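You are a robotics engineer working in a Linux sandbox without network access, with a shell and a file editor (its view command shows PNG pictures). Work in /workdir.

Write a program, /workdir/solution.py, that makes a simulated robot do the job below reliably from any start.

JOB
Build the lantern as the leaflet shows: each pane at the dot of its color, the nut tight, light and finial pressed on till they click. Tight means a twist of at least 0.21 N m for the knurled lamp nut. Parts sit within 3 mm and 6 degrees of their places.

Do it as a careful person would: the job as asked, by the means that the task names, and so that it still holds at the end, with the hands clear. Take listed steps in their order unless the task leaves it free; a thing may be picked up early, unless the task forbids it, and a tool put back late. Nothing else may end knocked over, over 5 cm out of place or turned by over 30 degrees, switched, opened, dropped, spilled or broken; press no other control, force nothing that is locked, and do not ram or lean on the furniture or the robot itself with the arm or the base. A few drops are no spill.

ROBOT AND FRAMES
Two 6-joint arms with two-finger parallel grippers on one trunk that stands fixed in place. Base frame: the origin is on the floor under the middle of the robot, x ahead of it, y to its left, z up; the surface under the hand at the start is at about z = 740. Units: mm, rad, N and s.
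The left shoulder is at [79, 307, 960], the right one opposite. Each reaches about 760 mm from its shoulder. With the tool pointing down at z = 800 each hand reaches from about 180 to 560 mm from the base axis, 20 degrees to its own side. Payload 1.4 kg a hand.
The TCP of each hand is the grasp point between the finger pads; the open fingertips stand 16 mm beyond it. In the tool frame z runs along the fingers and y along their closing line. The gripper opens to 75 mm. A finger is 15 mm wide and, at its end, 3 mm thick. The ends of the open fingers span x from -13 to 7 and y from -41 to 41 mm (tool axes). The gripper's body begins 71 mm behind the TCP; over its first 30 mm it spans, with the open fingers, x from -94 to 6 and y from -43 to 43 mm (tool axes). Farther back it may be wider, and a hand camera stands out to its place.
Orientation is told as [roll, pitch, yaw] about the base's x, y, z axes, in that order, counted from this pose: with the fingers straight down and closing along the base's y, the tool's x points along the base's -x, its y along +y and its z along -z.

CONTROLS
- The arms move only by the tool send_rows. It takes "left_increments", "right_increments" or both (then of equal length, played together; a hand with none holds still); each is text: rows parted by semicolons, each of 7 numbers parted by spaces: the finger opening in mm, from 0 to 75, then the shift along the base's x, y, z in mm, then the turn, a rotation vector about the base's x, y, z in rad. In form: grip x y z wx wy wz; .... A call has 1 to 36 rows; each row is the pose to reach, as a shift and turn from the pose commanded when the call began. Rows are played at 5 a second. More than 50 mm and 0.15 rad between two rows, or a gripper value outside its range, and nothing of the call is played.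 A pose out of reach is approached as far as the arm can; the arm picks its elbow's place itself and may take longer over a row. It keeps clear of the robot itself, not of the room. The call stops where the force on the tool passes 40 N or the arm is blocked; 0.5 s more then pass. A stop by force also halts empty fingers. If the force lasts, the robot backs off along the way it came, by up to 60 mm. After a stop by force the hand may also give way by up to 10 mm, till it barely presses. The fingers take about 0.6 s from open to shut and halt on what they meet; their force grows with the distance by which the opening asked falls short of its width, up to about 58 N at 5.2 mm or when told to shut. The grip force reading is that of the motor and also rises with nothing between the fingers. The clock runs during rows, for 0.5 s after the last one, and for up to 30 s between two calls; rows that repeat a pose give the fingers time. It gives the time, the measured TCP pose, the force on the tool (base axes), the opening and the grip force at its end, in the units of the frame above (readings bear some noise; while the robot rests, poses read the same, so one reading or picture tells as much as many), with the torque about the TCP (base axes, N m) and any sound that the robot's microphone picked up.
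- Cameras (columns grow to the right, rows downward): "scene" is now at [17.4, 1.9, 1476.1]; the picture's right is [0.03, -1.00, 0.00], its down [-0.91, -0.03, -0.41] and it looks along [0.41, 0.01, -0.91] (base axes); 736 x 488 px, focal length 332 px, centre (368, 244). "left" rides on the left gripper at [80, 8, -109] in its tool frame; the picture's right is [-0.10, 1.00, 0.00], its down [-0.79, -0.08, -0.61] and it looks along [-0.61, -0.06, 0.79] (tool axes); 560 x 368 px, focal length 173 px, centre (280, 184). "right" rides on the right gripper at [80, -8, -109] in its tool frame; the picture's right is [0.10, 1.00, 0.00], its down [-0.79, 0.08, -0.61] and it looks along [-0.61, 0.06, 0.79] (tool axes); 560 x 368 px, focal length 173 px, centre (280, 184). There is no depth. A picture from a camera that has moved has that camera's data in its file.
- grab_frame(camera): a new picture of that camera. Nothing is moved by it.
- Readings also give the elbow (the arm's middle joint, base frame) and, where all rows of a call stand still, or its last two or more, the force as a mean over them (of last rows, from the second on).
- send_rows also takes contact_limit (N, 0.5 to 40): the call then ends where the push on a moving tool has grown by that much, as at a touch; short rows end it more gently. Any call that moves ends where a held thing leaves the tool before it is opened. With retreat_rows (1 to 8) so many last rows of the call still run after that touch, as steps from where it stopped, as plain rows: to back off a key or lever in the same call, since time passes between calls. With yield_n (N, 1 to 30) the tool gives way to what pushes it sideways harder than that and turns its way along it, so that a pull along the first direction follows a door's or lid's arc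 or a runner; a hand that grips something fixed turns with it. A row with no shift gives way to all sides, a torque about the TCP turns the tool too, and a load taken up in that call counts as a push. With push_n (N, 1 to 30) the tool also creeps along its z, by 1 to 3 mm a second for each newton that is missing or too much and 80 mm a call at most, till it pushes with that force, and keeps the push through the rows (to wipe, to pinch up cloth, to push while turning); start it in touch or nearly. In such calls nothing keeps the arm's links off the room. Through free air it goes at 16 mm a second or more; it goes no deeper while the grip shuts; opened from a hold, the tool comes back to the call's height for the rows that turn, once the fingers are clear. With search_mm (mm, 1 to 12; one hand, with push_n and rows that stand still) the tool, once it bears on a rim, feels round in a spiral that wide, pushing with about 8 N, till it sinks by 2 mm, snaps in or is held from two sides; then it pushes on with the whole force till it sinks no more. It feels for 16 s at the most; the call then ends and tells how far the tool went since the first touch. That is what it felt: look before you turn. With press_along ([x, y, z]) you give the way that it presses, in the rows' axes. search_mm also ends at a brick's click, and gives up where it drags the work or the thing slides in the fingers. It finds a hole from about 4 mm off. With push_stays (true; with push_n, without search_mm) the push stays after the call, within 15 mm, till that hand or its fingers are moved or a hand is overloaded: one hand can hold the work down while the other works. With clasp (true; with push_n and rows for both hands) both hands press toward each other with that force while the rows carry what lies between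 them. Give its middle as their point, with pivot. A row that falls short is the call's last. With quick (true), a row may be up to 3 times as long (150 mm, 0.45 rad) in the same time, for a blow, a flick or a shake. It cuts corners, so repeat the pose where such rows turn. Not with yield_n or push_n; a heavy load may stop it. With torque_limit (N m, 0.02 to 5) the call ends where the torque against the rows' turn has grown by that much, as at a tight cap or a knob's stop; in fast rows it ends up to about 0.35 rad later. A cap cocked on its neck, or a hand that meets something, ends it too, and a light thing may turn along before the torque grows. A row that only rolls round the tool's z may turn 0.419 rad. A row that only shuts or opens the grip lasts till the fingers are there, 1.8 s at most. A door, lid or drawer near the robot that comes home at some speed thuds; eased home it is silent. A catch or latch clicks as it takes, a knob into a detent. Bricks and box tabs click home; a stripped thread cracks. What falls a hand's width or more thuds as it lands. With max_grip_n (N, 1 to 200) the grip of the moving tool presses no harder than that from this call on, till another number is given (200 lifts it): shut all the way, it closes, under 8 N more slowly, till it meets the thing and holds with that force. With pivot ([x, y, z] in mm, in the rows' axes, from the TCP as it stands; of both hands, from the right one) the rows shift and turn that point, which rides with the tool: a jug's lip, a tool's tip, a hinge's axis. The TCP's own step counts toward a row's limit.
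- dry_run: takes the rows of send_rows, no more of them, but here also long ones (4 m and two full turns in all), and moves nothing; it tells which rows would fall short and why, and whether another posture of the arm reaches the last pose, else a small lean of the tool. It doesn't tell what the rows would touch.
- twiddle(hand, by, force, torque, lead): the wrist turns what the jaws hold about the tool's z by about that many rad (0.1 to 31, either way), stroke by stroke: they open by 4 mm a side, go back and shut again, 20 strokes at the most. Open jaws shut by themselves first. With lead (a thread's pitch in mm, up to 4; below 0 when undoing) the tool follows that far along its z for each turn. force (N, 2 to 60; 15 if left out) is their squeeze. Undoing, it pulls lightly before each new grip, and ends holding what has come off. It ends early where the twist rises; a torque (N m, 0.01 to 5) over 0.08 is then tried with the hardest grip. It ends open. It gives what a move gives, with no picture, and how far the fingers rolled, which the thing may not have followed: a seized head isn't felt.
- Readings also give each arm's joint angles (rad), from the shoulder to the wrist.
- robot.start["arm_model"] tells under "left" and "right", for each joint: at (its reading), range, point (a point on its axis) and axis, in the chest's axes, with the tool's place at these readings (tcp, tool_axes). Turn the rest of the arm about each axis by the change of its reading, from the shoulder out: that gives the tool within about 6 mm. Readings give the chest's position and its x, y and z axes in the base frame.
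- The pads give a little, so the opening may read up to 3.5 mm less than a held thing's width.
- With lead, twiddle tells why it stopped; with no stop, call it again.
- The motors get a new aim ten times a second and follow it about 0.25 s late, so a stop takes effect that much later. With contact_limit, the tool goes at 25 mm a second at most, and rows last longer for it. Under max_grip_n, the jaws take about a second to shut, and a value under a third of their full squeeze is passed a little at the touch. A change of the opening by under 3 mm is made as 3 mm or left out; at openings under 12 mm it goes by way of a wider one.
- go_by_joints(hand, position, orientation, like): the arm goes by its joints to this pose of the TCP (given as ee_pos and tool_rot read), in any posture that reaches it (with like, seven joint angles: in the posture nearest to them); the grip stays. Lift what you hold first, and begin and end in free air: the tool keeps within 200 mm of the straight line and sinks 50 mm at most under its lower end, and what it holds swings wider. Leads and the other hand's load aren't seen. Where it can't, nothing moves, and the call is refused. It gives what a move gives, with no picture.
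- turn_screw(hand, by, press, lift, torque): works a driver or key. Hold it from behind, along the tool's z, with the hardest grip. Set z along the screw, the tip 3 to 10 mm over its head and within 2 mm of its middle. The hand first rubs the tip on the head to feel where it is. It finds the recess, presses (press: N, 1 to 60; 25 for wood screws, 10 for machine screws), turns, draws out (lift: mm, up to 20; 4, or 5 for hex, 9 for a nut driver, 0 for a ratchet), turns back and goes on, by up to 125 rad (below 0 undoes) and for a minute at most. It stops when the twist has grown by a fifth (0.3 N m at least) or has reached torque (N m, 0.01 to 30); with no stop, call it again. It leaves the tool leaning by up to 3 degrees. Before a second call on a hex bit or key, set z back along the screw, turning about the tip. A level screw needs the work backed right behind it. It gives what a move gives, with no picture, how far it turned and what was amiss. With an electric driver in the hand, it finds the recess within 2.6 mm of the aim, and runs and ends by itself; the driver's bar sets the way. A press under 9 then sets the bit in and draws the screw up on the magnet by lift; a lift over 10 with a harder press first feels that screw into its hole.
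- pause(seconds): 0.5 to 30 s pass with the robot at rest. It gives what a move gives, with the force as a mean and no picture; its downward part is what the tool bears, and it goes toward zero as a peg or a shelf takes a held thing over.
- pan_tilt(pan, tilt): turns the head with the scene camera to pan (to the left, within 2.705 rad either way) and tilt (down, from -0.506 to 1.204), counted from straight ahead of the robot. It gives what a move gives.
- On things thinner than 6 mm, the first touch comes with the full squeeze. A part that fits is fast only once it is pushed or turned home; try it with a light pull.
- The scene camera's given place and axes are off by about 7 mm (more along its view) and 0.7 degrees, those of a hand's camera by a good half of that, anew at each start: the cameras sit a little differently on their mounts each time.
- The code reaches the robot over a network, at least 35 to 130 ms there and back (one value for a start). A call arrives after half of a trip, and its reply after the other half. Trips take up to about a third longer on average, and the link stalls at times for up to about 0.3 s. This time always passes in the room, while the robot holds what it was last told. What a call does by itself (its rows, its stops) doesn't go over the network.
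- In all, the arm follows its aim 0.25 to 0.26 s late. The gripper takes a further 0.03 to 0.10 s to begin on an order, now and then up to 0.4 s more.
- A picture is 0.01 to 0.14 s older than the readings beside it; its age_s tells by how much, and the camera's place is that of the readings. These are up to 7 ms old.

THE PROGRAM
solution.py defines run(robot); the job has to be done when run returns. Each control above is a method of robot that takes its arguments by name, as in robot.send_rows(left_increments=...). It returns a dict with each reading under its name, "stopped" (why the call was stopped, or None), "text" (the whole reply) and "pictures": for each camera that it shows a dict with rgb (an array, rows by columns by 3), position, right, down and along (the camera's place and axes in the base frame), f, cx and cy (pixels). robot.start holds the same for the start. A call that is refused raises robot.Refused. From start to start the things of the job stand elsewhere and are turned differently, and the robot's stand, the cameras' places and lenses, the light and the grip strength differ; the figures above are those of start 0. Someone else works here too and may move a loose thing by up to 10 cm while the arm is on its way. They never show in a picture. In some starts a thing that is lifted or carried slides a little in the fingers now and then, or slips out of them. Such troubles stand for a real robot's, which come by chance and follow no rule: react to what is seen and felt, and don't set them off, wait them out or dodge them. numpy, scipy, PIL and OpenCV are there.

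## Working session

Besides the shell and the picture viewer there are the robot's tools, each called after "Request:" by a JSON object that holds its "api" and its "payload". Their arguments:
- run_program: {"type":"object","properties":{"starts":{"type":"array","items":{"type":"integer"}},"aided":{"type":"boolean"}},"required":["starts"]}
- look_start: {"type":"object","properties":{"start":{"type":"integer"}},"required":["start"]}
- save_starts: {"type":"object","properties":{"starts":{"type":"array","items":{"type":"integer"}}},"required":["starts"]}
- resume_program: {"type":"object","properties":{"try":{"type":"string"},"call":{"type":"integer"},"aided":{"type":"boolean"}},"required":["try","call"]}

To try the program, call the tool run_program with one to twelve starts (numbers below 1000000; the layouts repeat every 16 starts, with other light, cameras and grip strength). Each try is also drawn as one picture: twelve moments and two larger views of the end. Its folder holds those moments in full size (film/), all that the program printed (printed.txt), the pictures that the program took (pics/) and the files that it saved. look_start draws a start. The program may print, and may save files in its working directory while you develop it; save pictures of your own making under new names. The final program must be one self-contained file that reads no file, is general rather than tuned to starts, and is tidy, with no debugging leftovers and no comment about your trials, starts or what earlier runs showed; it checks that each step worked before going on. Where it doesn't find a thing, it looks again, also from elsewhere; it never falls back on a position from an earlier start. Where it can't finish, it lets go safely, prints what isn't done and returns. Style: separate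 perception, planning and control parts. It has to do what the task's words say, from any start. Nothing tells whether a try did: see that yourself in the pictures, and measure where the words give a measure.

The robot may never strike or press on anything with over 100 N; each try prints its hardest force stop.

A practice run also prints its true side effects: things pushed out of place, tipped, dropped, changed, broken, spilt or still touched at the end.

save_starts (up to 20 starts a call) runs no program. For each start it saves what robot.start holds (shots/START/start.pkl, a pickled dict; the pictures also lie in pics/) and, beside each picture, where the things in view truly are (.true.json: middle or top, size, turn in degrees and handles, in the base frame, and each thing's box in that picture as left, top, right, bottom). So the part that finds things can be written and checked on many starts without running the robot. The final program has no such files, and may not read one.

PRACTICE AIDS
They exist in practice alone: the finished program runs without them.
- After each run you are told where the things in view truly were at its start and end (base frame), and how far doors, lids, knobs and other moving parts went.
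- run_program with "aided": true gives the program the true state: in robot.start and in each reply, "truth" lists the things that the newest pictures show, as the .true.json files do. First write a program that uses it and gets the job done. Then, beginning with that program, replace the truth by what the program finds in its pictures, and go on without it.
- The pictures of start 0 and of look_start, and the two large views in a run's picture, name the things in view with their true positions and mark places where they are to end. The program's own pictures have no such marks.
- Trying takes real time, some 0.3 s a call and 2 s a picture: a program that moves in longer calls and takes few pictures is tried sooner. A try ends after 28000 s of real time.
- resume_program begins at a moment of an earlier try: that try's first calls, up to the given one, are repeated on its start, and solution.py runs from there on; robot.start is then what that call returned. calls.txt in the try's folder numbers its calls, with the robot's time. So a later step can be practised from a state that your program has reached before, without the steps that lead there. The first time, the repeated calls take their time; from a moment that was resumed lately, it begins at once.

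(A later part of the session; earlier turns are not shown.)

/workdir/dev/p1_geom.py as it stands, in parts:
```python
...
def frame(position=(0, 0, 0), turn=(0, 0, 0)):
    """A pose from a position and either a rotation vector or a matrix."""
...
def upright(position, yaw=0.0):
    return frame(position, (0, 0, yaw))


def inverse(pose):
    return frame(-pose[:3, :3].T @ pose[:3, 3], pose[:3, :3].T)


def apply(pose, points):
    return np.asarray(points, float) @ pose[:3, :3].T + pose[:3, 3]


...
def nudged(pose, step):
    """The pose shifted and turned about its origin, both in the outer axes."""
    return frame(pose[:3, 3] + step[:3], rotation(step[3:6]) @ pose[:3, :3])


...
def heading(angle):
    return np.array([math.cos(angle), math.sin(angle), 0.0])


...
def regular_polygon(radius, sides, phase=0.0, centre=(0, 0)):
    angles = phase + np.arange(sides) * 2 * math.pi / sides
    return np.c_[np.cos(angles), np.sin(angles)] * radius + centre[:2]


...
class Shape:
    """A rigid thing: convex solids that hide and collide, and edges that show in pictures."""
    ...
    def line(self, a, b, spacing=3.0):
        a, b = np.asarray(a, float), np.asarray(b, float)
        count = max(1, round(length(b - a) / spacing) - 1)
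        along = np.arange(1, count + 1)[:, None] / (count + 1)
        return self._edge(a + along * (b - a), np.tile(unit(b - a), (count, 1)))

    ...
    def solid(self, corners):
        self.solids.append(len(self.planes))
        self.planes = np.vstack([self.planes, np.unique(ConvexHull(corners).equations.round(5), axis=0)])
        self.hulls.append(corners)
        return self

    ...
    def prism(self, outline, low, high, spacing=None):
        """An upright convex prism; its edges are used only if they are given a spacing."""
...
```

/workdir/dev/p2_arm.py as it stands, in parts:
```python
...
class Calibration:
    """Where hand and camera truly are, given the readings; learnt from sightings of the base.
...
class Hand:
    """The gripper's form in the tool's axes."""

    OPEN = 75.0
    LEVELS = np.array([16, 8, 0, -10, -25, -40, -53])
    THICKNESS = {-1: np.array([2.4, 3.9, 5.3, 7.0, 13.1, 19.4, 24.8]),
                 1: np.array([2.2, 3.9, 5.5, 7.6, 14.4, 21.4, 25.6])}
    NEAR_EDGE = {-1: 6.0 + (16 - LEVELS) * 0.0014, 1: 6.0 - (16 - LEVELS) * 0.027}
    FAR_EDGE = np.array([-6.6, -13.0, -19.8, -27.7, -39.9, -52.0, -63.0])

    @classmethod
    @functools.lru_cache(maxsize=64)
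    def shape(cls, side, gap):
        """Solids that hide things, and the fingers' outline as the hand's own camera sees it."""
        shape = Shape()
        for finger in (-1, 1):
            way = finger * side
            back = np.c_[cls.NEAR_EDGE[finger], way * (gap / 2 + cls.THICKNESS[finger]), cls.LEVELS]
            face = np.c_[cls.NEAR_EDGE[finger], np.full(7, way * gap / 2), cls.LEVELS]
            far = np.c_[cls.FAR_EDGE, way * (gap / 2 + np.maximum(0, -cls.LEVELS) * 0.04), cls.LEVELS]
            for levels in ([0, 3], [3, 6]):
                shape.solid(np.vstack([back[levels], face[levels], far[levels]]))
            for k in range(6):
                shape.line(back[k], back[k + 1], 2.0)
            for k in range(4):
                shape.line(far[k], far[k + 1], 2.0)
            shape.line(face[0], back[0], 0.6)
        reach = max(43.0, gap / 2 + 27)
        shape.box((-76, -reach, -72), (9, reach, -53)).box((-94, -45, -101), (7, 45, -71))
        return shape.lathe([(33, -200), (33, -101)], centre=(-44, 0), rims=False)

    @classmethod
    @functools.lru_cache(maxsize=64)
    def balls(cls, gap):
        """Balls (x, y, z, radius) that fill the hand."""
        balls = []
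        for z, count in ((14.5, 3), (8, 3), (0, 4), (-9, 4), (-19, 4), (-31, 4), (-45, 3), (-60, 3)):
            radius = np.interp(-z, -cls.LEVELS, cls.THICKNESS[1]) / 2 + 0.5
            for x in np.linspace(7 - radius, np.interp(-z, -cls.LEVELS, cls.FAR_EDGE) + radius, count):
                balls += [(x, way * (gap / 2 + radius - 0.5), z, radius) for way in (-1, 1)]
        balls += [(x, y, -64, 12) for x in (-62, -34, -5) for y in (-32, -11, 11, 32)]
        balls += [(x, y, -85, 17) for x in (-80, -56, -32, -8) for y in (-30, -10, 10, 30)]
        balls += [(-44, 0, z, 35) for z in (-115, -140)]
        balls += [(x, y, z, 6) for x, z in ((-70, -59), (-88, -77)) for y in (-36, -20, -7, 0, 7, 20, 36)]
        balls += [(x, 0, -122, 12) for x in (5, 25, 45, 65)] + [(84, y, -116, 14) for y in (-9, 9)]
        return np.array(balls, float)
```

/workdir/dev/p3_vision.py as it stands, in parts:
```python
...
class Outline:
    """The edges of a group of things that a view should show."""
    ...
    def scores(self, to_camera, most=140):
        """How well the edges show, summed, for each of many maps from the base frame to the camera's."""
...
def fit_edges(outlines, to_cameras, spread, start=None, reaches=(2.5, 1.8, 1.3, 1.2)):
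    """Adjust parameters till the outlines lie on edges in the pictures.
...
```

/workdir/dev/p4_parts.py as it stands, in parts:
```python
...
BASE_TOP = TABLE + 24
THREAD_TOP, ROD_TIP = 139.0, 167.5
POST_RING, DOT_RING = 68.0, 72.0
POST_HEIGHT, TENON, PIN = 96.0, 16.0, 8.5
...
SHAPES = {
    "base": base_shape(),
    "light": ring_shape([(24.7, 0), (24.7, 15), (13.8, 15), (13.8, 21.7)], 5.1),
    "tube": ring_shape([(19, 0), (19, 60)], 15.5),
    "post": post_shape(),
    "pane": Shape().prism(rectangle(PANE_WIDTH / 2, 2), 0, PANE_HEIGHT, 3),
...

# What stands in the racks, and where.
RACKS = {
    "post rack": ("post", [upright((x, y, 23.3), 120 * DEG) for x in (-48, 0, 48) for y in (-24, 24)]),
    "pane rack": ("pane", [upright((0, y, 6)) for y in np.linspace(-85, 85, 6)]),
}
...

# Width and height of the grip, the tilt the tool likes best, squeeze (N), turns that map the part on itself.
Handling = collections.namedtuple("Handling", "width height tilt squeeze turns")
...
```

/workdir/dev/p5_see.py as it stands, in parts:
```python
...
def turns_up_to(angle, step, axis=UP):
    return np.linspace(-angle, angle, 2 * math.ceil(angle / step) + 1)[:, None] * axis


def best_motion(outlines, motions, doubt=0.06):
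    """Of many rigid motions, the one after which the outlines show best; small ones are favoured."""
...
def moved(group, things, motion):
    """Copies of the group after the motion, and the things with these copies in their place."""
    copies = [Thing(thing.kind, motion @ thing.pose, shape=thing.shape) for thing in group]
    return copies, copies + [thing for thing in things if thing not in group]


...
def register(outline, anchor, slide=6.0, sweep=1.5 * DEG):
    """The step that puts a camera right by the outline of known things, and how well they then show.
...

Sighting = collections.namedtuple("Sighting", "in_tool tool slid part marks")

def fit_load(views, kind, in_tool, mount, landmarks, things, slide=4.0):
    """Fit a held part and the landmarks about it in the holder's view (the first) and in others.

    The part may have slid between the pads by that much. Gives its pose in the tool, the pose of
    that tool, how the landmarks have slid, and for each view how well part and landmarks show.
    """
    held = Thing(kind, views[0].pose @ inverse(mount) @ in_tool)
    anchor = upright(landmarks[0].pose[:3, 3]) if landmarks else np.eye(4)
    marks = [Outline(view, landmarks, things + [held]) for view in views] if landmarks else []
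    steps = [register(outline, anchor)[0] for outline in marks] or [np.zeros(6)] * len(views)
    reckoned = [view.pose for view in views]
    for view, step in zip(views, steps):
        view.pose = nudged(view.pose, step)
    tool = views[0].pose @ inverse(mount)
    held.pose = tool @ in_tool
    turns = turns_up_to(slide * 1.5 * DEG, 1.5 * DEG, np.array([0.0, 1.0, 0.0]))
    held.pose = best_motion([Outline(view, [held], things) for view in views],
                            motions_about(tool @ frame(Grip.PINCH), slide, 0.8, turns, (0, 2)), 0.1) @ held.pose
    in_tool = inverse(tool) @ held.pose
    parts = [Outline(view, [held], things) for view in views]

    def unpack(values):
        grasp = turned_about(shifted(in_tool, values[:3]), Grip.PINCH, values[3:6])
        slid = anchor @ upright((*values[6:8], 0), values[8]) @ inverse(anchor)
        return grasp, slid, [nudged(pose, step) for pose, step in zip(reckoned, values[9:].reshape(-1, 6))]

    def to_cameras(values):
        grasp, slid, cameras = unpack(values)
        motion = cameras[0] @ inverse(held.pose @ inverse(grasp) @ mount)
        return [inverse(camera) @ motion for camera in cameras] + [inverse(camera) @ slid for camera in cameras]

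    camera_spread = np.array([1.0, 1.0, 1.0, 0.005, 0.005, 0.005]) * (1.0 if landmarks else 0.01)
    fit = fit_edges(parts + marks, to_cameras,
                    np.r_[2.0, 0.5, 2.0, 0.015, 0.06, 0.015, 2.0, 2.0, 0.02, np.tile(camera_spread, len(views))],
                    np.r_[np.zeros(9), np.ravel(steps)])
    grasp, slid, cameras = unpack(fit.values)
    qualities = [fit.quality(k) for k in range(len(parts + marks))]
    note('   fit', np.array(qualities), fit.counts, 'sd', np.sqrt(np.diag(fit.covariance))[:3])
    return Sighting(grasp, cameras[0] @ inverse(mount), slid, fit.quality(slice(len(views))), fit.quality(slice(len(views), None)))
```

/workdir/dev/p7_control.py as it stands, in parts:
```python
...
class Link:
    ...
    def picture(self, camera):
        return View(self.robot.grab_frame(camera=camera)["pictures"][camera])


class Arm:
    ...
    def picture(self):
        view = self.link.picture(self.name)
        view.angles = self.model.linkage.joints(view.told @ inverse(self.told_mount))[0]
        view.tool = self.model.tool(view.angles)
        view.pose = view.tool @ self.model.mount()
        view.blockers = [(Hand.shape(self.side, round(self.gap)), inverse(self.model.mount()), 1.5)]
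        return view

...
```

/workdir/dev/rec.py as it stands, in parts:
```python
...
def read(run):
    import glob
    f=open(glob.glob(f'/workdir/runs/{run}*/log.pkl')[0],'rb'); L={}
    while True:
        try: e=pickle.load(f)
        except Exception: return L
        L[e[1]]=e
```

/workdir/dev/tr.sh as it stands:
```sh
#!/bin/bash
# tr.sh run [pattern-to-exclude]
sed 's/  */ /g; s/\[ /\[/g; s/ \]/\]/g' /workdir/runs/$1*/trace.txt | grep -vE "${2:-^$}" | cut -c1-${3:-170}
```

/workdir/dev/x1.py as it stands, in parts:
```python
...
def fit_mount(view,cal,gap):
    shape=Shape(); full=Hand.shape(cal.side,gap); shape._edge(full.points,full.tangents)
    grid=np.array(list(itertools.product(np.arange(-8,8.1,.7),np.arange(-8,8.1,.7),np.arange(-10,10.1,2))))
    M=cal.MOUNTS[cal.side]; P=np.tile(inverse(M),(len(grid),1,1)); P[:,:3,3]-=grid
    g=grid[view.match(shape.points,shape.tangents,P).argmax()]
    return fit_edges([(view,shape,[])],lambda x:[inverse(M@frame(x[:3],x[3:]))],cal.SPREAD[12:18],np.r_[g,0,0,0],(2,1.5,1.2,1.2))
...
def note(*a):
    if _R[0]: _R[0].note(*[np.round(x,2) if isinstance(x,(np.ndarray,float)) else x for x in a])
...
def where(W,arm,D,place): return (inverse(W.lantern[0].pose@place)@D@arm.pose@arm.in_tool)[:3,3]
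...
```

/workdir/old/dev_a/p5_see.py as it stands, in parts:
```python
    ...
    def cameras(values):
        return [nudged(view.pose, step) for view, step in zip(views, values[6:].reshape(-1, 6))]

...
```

View /workdir/tmp/m.png

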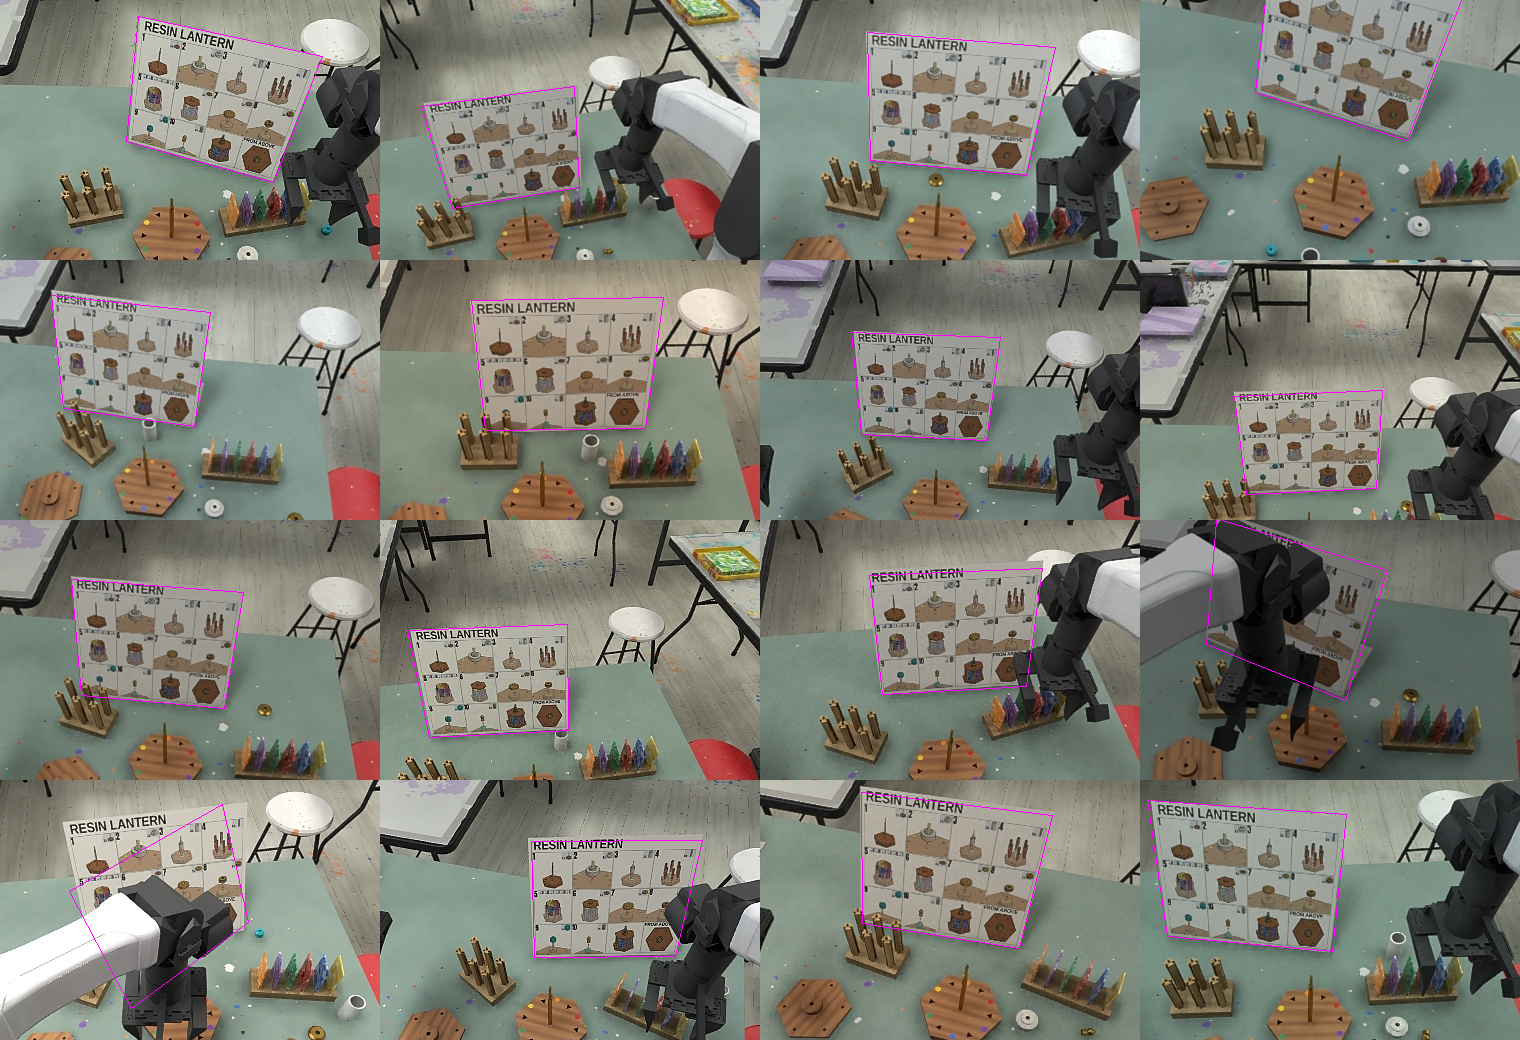

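```bash
cd /workdir; cp -r dev old/dev_b; python - <<'E'
# ---- p2: split hand solids and finger outline
s=open('dev/p2_arm.py').read()
old=s[s.index("    @classmethod\n    @functools.lru_cache(maxsize=64)\n    def shape("):s.index("    @classmethod\n    @functools.lru_cache(maxsize=64)\n    def balls(")]
s=s.replace(old,'''    @classmethod
    def _fingers(cls, side, gap):
        """For each finger, three of its edges from the tip upward."""
        for finger in (-1, 1):
            way = finger * side
            back = np.c_[cls.NEAR_EDGE[finger], way * (gap / 2 + cls.THICKNESS[finger]), cls.LEVELS]
            face = np.c_[cls.NEAR_EDGE[finger], np.full(7, way * gap / 2), cls.LEVELS]
            far = np.c_[cls.FAR_EDGE, way * (gap / 2 + np.maximum(0, -cls.LEVELS) * 0.04), cls.LEVELS]
            yield back, face, far

    @classmethod
    def outline(cls, side, gap):
        """The fingers' edges as the hand's own camera sees them."""
        shape = Shape()
        for back, face, far in cls._fingers(side, gap):
            for edge in (back, far[:5]):
                for a, b in zip(edge, edge[1:]):
                    shape.line(a, b, 2.0)
            shape.line(face[0], back[0], 0.6)
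        return shape

    @classmethod
    @functools.lru_cache(maxsize=64)
    def shape(cls, side, gap):
        """Solids that hide things."""
        shape = Shape()
        for edges, levels in itertools.product(cls._fingers(side, gap), ([0, 3], [3, 6])):
            shape.solid(np.vstack([edge[levels] for edge in edges]))
        reach = max(43.0, gap / 2 + 27)
        shape.box((-76, -reach, -72), (9, reach, -53)).box((-94, -45, -101), (7, 45, -71))
        return shape.prism(regular_polygon(33, 12, centre=(-44, 0)), -200, -101)

''')
s=s.replace('''    OPEN = 75.0
''','''    OPEN = 75.0
    PINCH = np.array([0.0, 0.0, 10.0])
''')
open('dev/p2_arm.py','w').write(s)

s=open('dev/p4_parts.py').read()
old=s[s.index("# Width and height of the grip"):]
s=s.replace(old,'''# How a part is held: width and height of the grip, how far the fingertips reach beyond it, the tilt of the
# tool that suits it best, the squeeze (N), and the number of turns about its axis that map it on itself.
# How it is fitted: how near its axis it has to enter, and the depth over which it has to be pressed to click.
Handling = collections.namedtuple("Handling", "width height beyond tilt squeeze turns tolerance snap")
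HANDLING = {
    "light": Handling(49.0, 16.0, 6.0, 55, 58, 24, 0.8, 20.0),
    "tube": Handling(38.0, 50.0, 6.0, 60, 15, 24, 1.2, 0.0),
    "post": Handling(19.0, 68.0, 6.0, 35, 58, 3, 0.7, 0.0),
    "pane": Handling(4.0, 76.0, 6.0, 35, 58, 2, 0.7, 0.0),
    "roof": Handling(44.0, 17.5, 6.0, 30, 58, 6, 0.8, 0.0),
    "cap": Handling(40.0, 8.8, 6.0, 20, 58, 24, 0.8, 0.0),
    "nut": Handling(27.5, 11.0, 6.0, 20, 58, 24, 0.8, 0.0),
    "bead": Handling(24.0, 12.5, 6.0, 20, 58, 24, 0.5, 0.0),
    "finial": Handling(18.0, 19.0, 4.5, 55, 58, 24, 0.5, 8.0),
}


class Thing:
    """A part or a fixture, where it is believed to be, and the place in a fixture that it fills."""

    def __init__(self, kind, pose, shape=None):
        self.kind, self.pose = kind, pose
        self.shape = shape or SHAPES[kind]
        self.place = None
        self.dot = None
        self.sure = True

    @property
    def middle(self):
        return apply(self.pose, self.shape.middle)

    @property
    def carrier(self):
        return self.place.carrier if self.place else None


class Place:
    """Where a part can go: a pose in a fixture or on the table, and the heights above it where the way narrows."""

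    def __init__(self, kind, local, gates=(), carrier=None, dot=None):
        self.kind, self.local, self.gates, self.carrier, self.dot = kind, local, gates, carrier, dot
        self.entry = max(gates, default=0.0)
        self.tip = -UP * TENON * (kind == "post")

    @property
    def pose(self):
        return self.carrier.pose @ self.local if self.carrier else self.local


def as_delivered(kind):
    """A thing of this kind, with what stands in it."""
    group = [Thing(kind, np.eye(4))]
    content, depth, poses = RACKS.get(kind, (None, 0.0, []))
    for pose in poses:
        group.append(Thing(content, pose))
        group[-1].place = Place(content, pose, [depth], group[0])
    return group


def leaflet_steps(base):
    """The steps of the leaflet; each is a list of places, to be filled in any order."""
    def on_rod(kind, height, *gates, yaw=0.0):
        return [Place(kind, upright(UP * height, yaw), [gate - height for gate in (ROD_TIP, *gates)], base)]

    sides = np.arange(6) * 60 * DEG
    posts = [Place("post", upright(heading(a) * POST_RING, a), [TENON], base) for a in sides + 30 * DEG]
    panes = [Place("pane", upright(heading(a) * POST_RING * math.cos(30 * DEG), a + 90 * DEG), [POST_HEIGHT], base, dot)
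             for dot, a in enumerate(sides)]
    return [on_rod("light", 0.0, THREAD_TOP), on_rod("tube", 16.0, 22.0), posts, panes,
            on_rod("roof", POST_HEIGHT, THREAD_TOP, POST_HEIGHT + PIN, yaw=30 * DEG), on_rod("cap", 118.0, THREAD_TOP),
            on_rod("nut", THREAD_START, THREAD_TOP), on_rod("bead", THREAD_TOP), on_rod("finial", 157.0)]
''')
s=s.replace("THREAD_TOP, ROD_TIP = 139.0, 167.5","NUT_SEAT, THREAD_START, THREAD_TOP, ROD_TIP = 128.0, 133.5, 139.0, 167.5\nPITCH = 1.0")
s=s.replace('"post rack": ("post", [','"post rack": ("post", TENON + 1, [').replace('"pane rack": ("pane", [','"pane rack": ("pane", 18.0, [')
s=s.replace("# What stands in the racks, and where.","# What stands in the racks, how deep, and where.")
open('dev/p4_parts.py','w').write(s)

s=open('dev/p5_see.py').read()
s=s.replace("Grip.PINCH","Hand.PINCH").replace("shape=thing.shape) for","thing.shape) for")
s=s.replace('''Sighting = collections''','''def fit_mount(view, side, gap):
    """How the hand's camera sits off its drawn place, judged by the fingers in its picture."""
    drawn = Calibration.MOUNTS[side]
    outline = Outline(view, [Thing("fingers", view.pose @ inverse(drawn), Hand.outline(side, gap))])
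    shifts = np.array(list(itertools.product(np.arange(-8, 8.1, 0.7), np.arange(-8, 8.1, 0.7), range(-10, 11, 2))))
    to_cameras = np.tile(inverse(view.pose), (len(shifts), 1, 1))
    to_cameras[:, :3, 3] -= shifts
    return fit_edges([outline], lambda step: [inverse(view.pose @ frame(step[:3], step[3:]))], Calibration.SPREAD[12:18],
                     np.r_[shifts[outline.scores(to_cameras).argmax()], 0, 0, 0], (2.0, 1.5, 1.2, 1.2))


def sight(view, thing, things, sweep):
    """The pose of a thing in the axes of a camera that may be turned off by sweep, and how well it shows."""
    turns = np.array(list(itertools.product(*[np.arange(-sweep, sweep, 0.5 * DEG)] * 2, (-sweep / 3, 0, sweep / 3))))
    motions = np.tile(np.eye(4), (len(turns), 1, 1))
    motions[:, :3, :3] = Rotation.from_rotvec(turns).as_matrix()
    guess = best_motion([Outline(view, [thing], things)], view.pose @ motions @ inverse(view.pose), 0.0)
    back, pose = inverse(view.pose), guess @ thing.pose
    fit = fit_edges([Outline(view, *moved([thing], things, guess))], lambda step: [back @ nudged(pose, step) @ inverse(pose)],
                    (10, 10, 10, 0.1, 0.1, 0.1), reaches=(5.0, 4.0, 3.0, 2.0, 1.5, 1.2))
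    return back @ nudged(pose, fit.values), fit.quality()


def set_right(view, landmarks, things, slide=6.0):
    """Put a view's camera right by landmarks; gives its motion and how well they show."""
    step, quality = register(Outline(view, landmarks, things), upright(landmarks[0].pose[:3, 3]), slide)
    reckoned, view.pose = view.pose, nudged(view.pose, step)
    return view.pose @ inverse(reckoned), quality


def fit_seated(views, thing, things, highest=14.0):
    """Where a part is that should sit at its believed pose but may be stuck above it, and how well it shows."""
    outlines = [Outline(view, [thing], things) for view in views]
    guess = best_motion(outlines, np.array([frame(UP * z) for z in np.arange(-1, highest, 0.5)]))
    pose = guess @ thing.pose
    group, things = moved([thing], things, guess)
    fit = fit_edges([Outline(view, group, things) for view in views],
                    lambda step: [inverse(view.pose) @ nudged(pose, step) @ inverse(pose) for view in views],
                    (0.7, 0.7, 2.0, 0.015, 0.015, 0.03))
    return nudged(pose, fit.values), fit.quality()


Sighting = collections''')
s=s.replace("""    fit = fit_edges(parts + marks, to_cameras,
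                    np.r_[2.0, 0.5, 2.0, 0.015, 0.06, 0.015, 2.0, 2.0, 0.02, np.tile(camera_spread, len(views))],""","""    fit = fit_edges(parts + marks, to_cameras,
                    np.r_[2.0, 0.5, 2.0, 0.015, 0.06 if large else 0.02, 0.015, 2.0, 2.0, 0.02, camera_spread],""")
s=s.replace("    camera_spread = np.array([1.0, 1.0, 1.0, 0.005, 0.005, 0.005]) * (1.0 if landmarks else 0.01)\n","    camera_spread = np.tile([1.0, 1.0, 1.0, 0.005, 0.005, 0.005], len(views))\n")
s=s.replace("""    anchor = upright(landmarks[0].pose[:3, 3]) if landmarks else np.eye(4)
    marks = [Outline(view, landmarks, things + [held]) for view in views] if landmarks else []
    steps = [register(outline, anchor)[0] for outline in marks] or [np.zeros(6)] * len(views)
""","""    anchor = upright(landmarks[0].pose[:3, 3])
    marks = [Outline(view, landmarks, things + [held]) for view in views]
    steps = [register(outline, anchor)[0] for outline in marks]
""")
s=s.replace("    turns = turns_up_to(slide * 1.5 * DEG, 1.5 * DEG, np.array([0.0, 1.0, 0.0]))\n","    large = held.shape.radius > 30\n    turns = turns_up_to(slide * 1.5 * DEG * (large or slide > 8), 1.5 * DEG, np.array([0.0, 1.0, 0.0]))\n")
s=s.replace("""    qualities = [fit.quality(k) for k in range(len(parts + marks))]
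    note('   fit', np.array(qualities), fit.counts, 'sd', np.sqrt(np.diag(fit.covariance))[:3])
    return Sighting(grasp, cameras[0] @ inverse(mount), slid, fit.quality(slice(len(views))), fit.quality(slice(len(views), None)))""",
"""    note('   fit', np.array([fit.quality(k) for k in range(len(parts + marks))]), fit.counts, 'sd', np.sqrt(np.diag(fit.covariance))[:3])
    return Sighting(grasp, cameras[0] @ inverse(mount), slid, fit.quality(slice(len(views))),
                    min(fit.quality(k) for k in range(len(views), 2 * len(views))))""")
s=s.replace("that tool, how the landmarks have slid, and for each view how well part and landmarks show.","that tool, how the landmarks have slid, and how well part and landmarks show.")
open('dev/p5_see.py','w').write(s)
E
grep -n "lathe\|Thing(" dev/p5*.py | head -20; for r in 020 021 022 025; do dev/tr.sh $r | grep " fit" | awk 'NR%5==0' | cut -c1-90; done | head -50
```

```text
dev/p5_see.py:32:    copies = [Thing(thing.kind, motion @ thing.pose, thing.shape) for thing in group]
dev/p5_see.py:74:    outline = Outline(view, [Thing("fingers", view.pose @ inverse(drawn), Hand.outline(side, gap))])
dev/p5_see.py:122:    held = Thing(kind, views[0].pose @ inverse(mount) @ in_tool)
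[787] fit [0.54 0.49 0.57 0.59] [58 53 392 253] sd [0.27 0.2 0.34]
```

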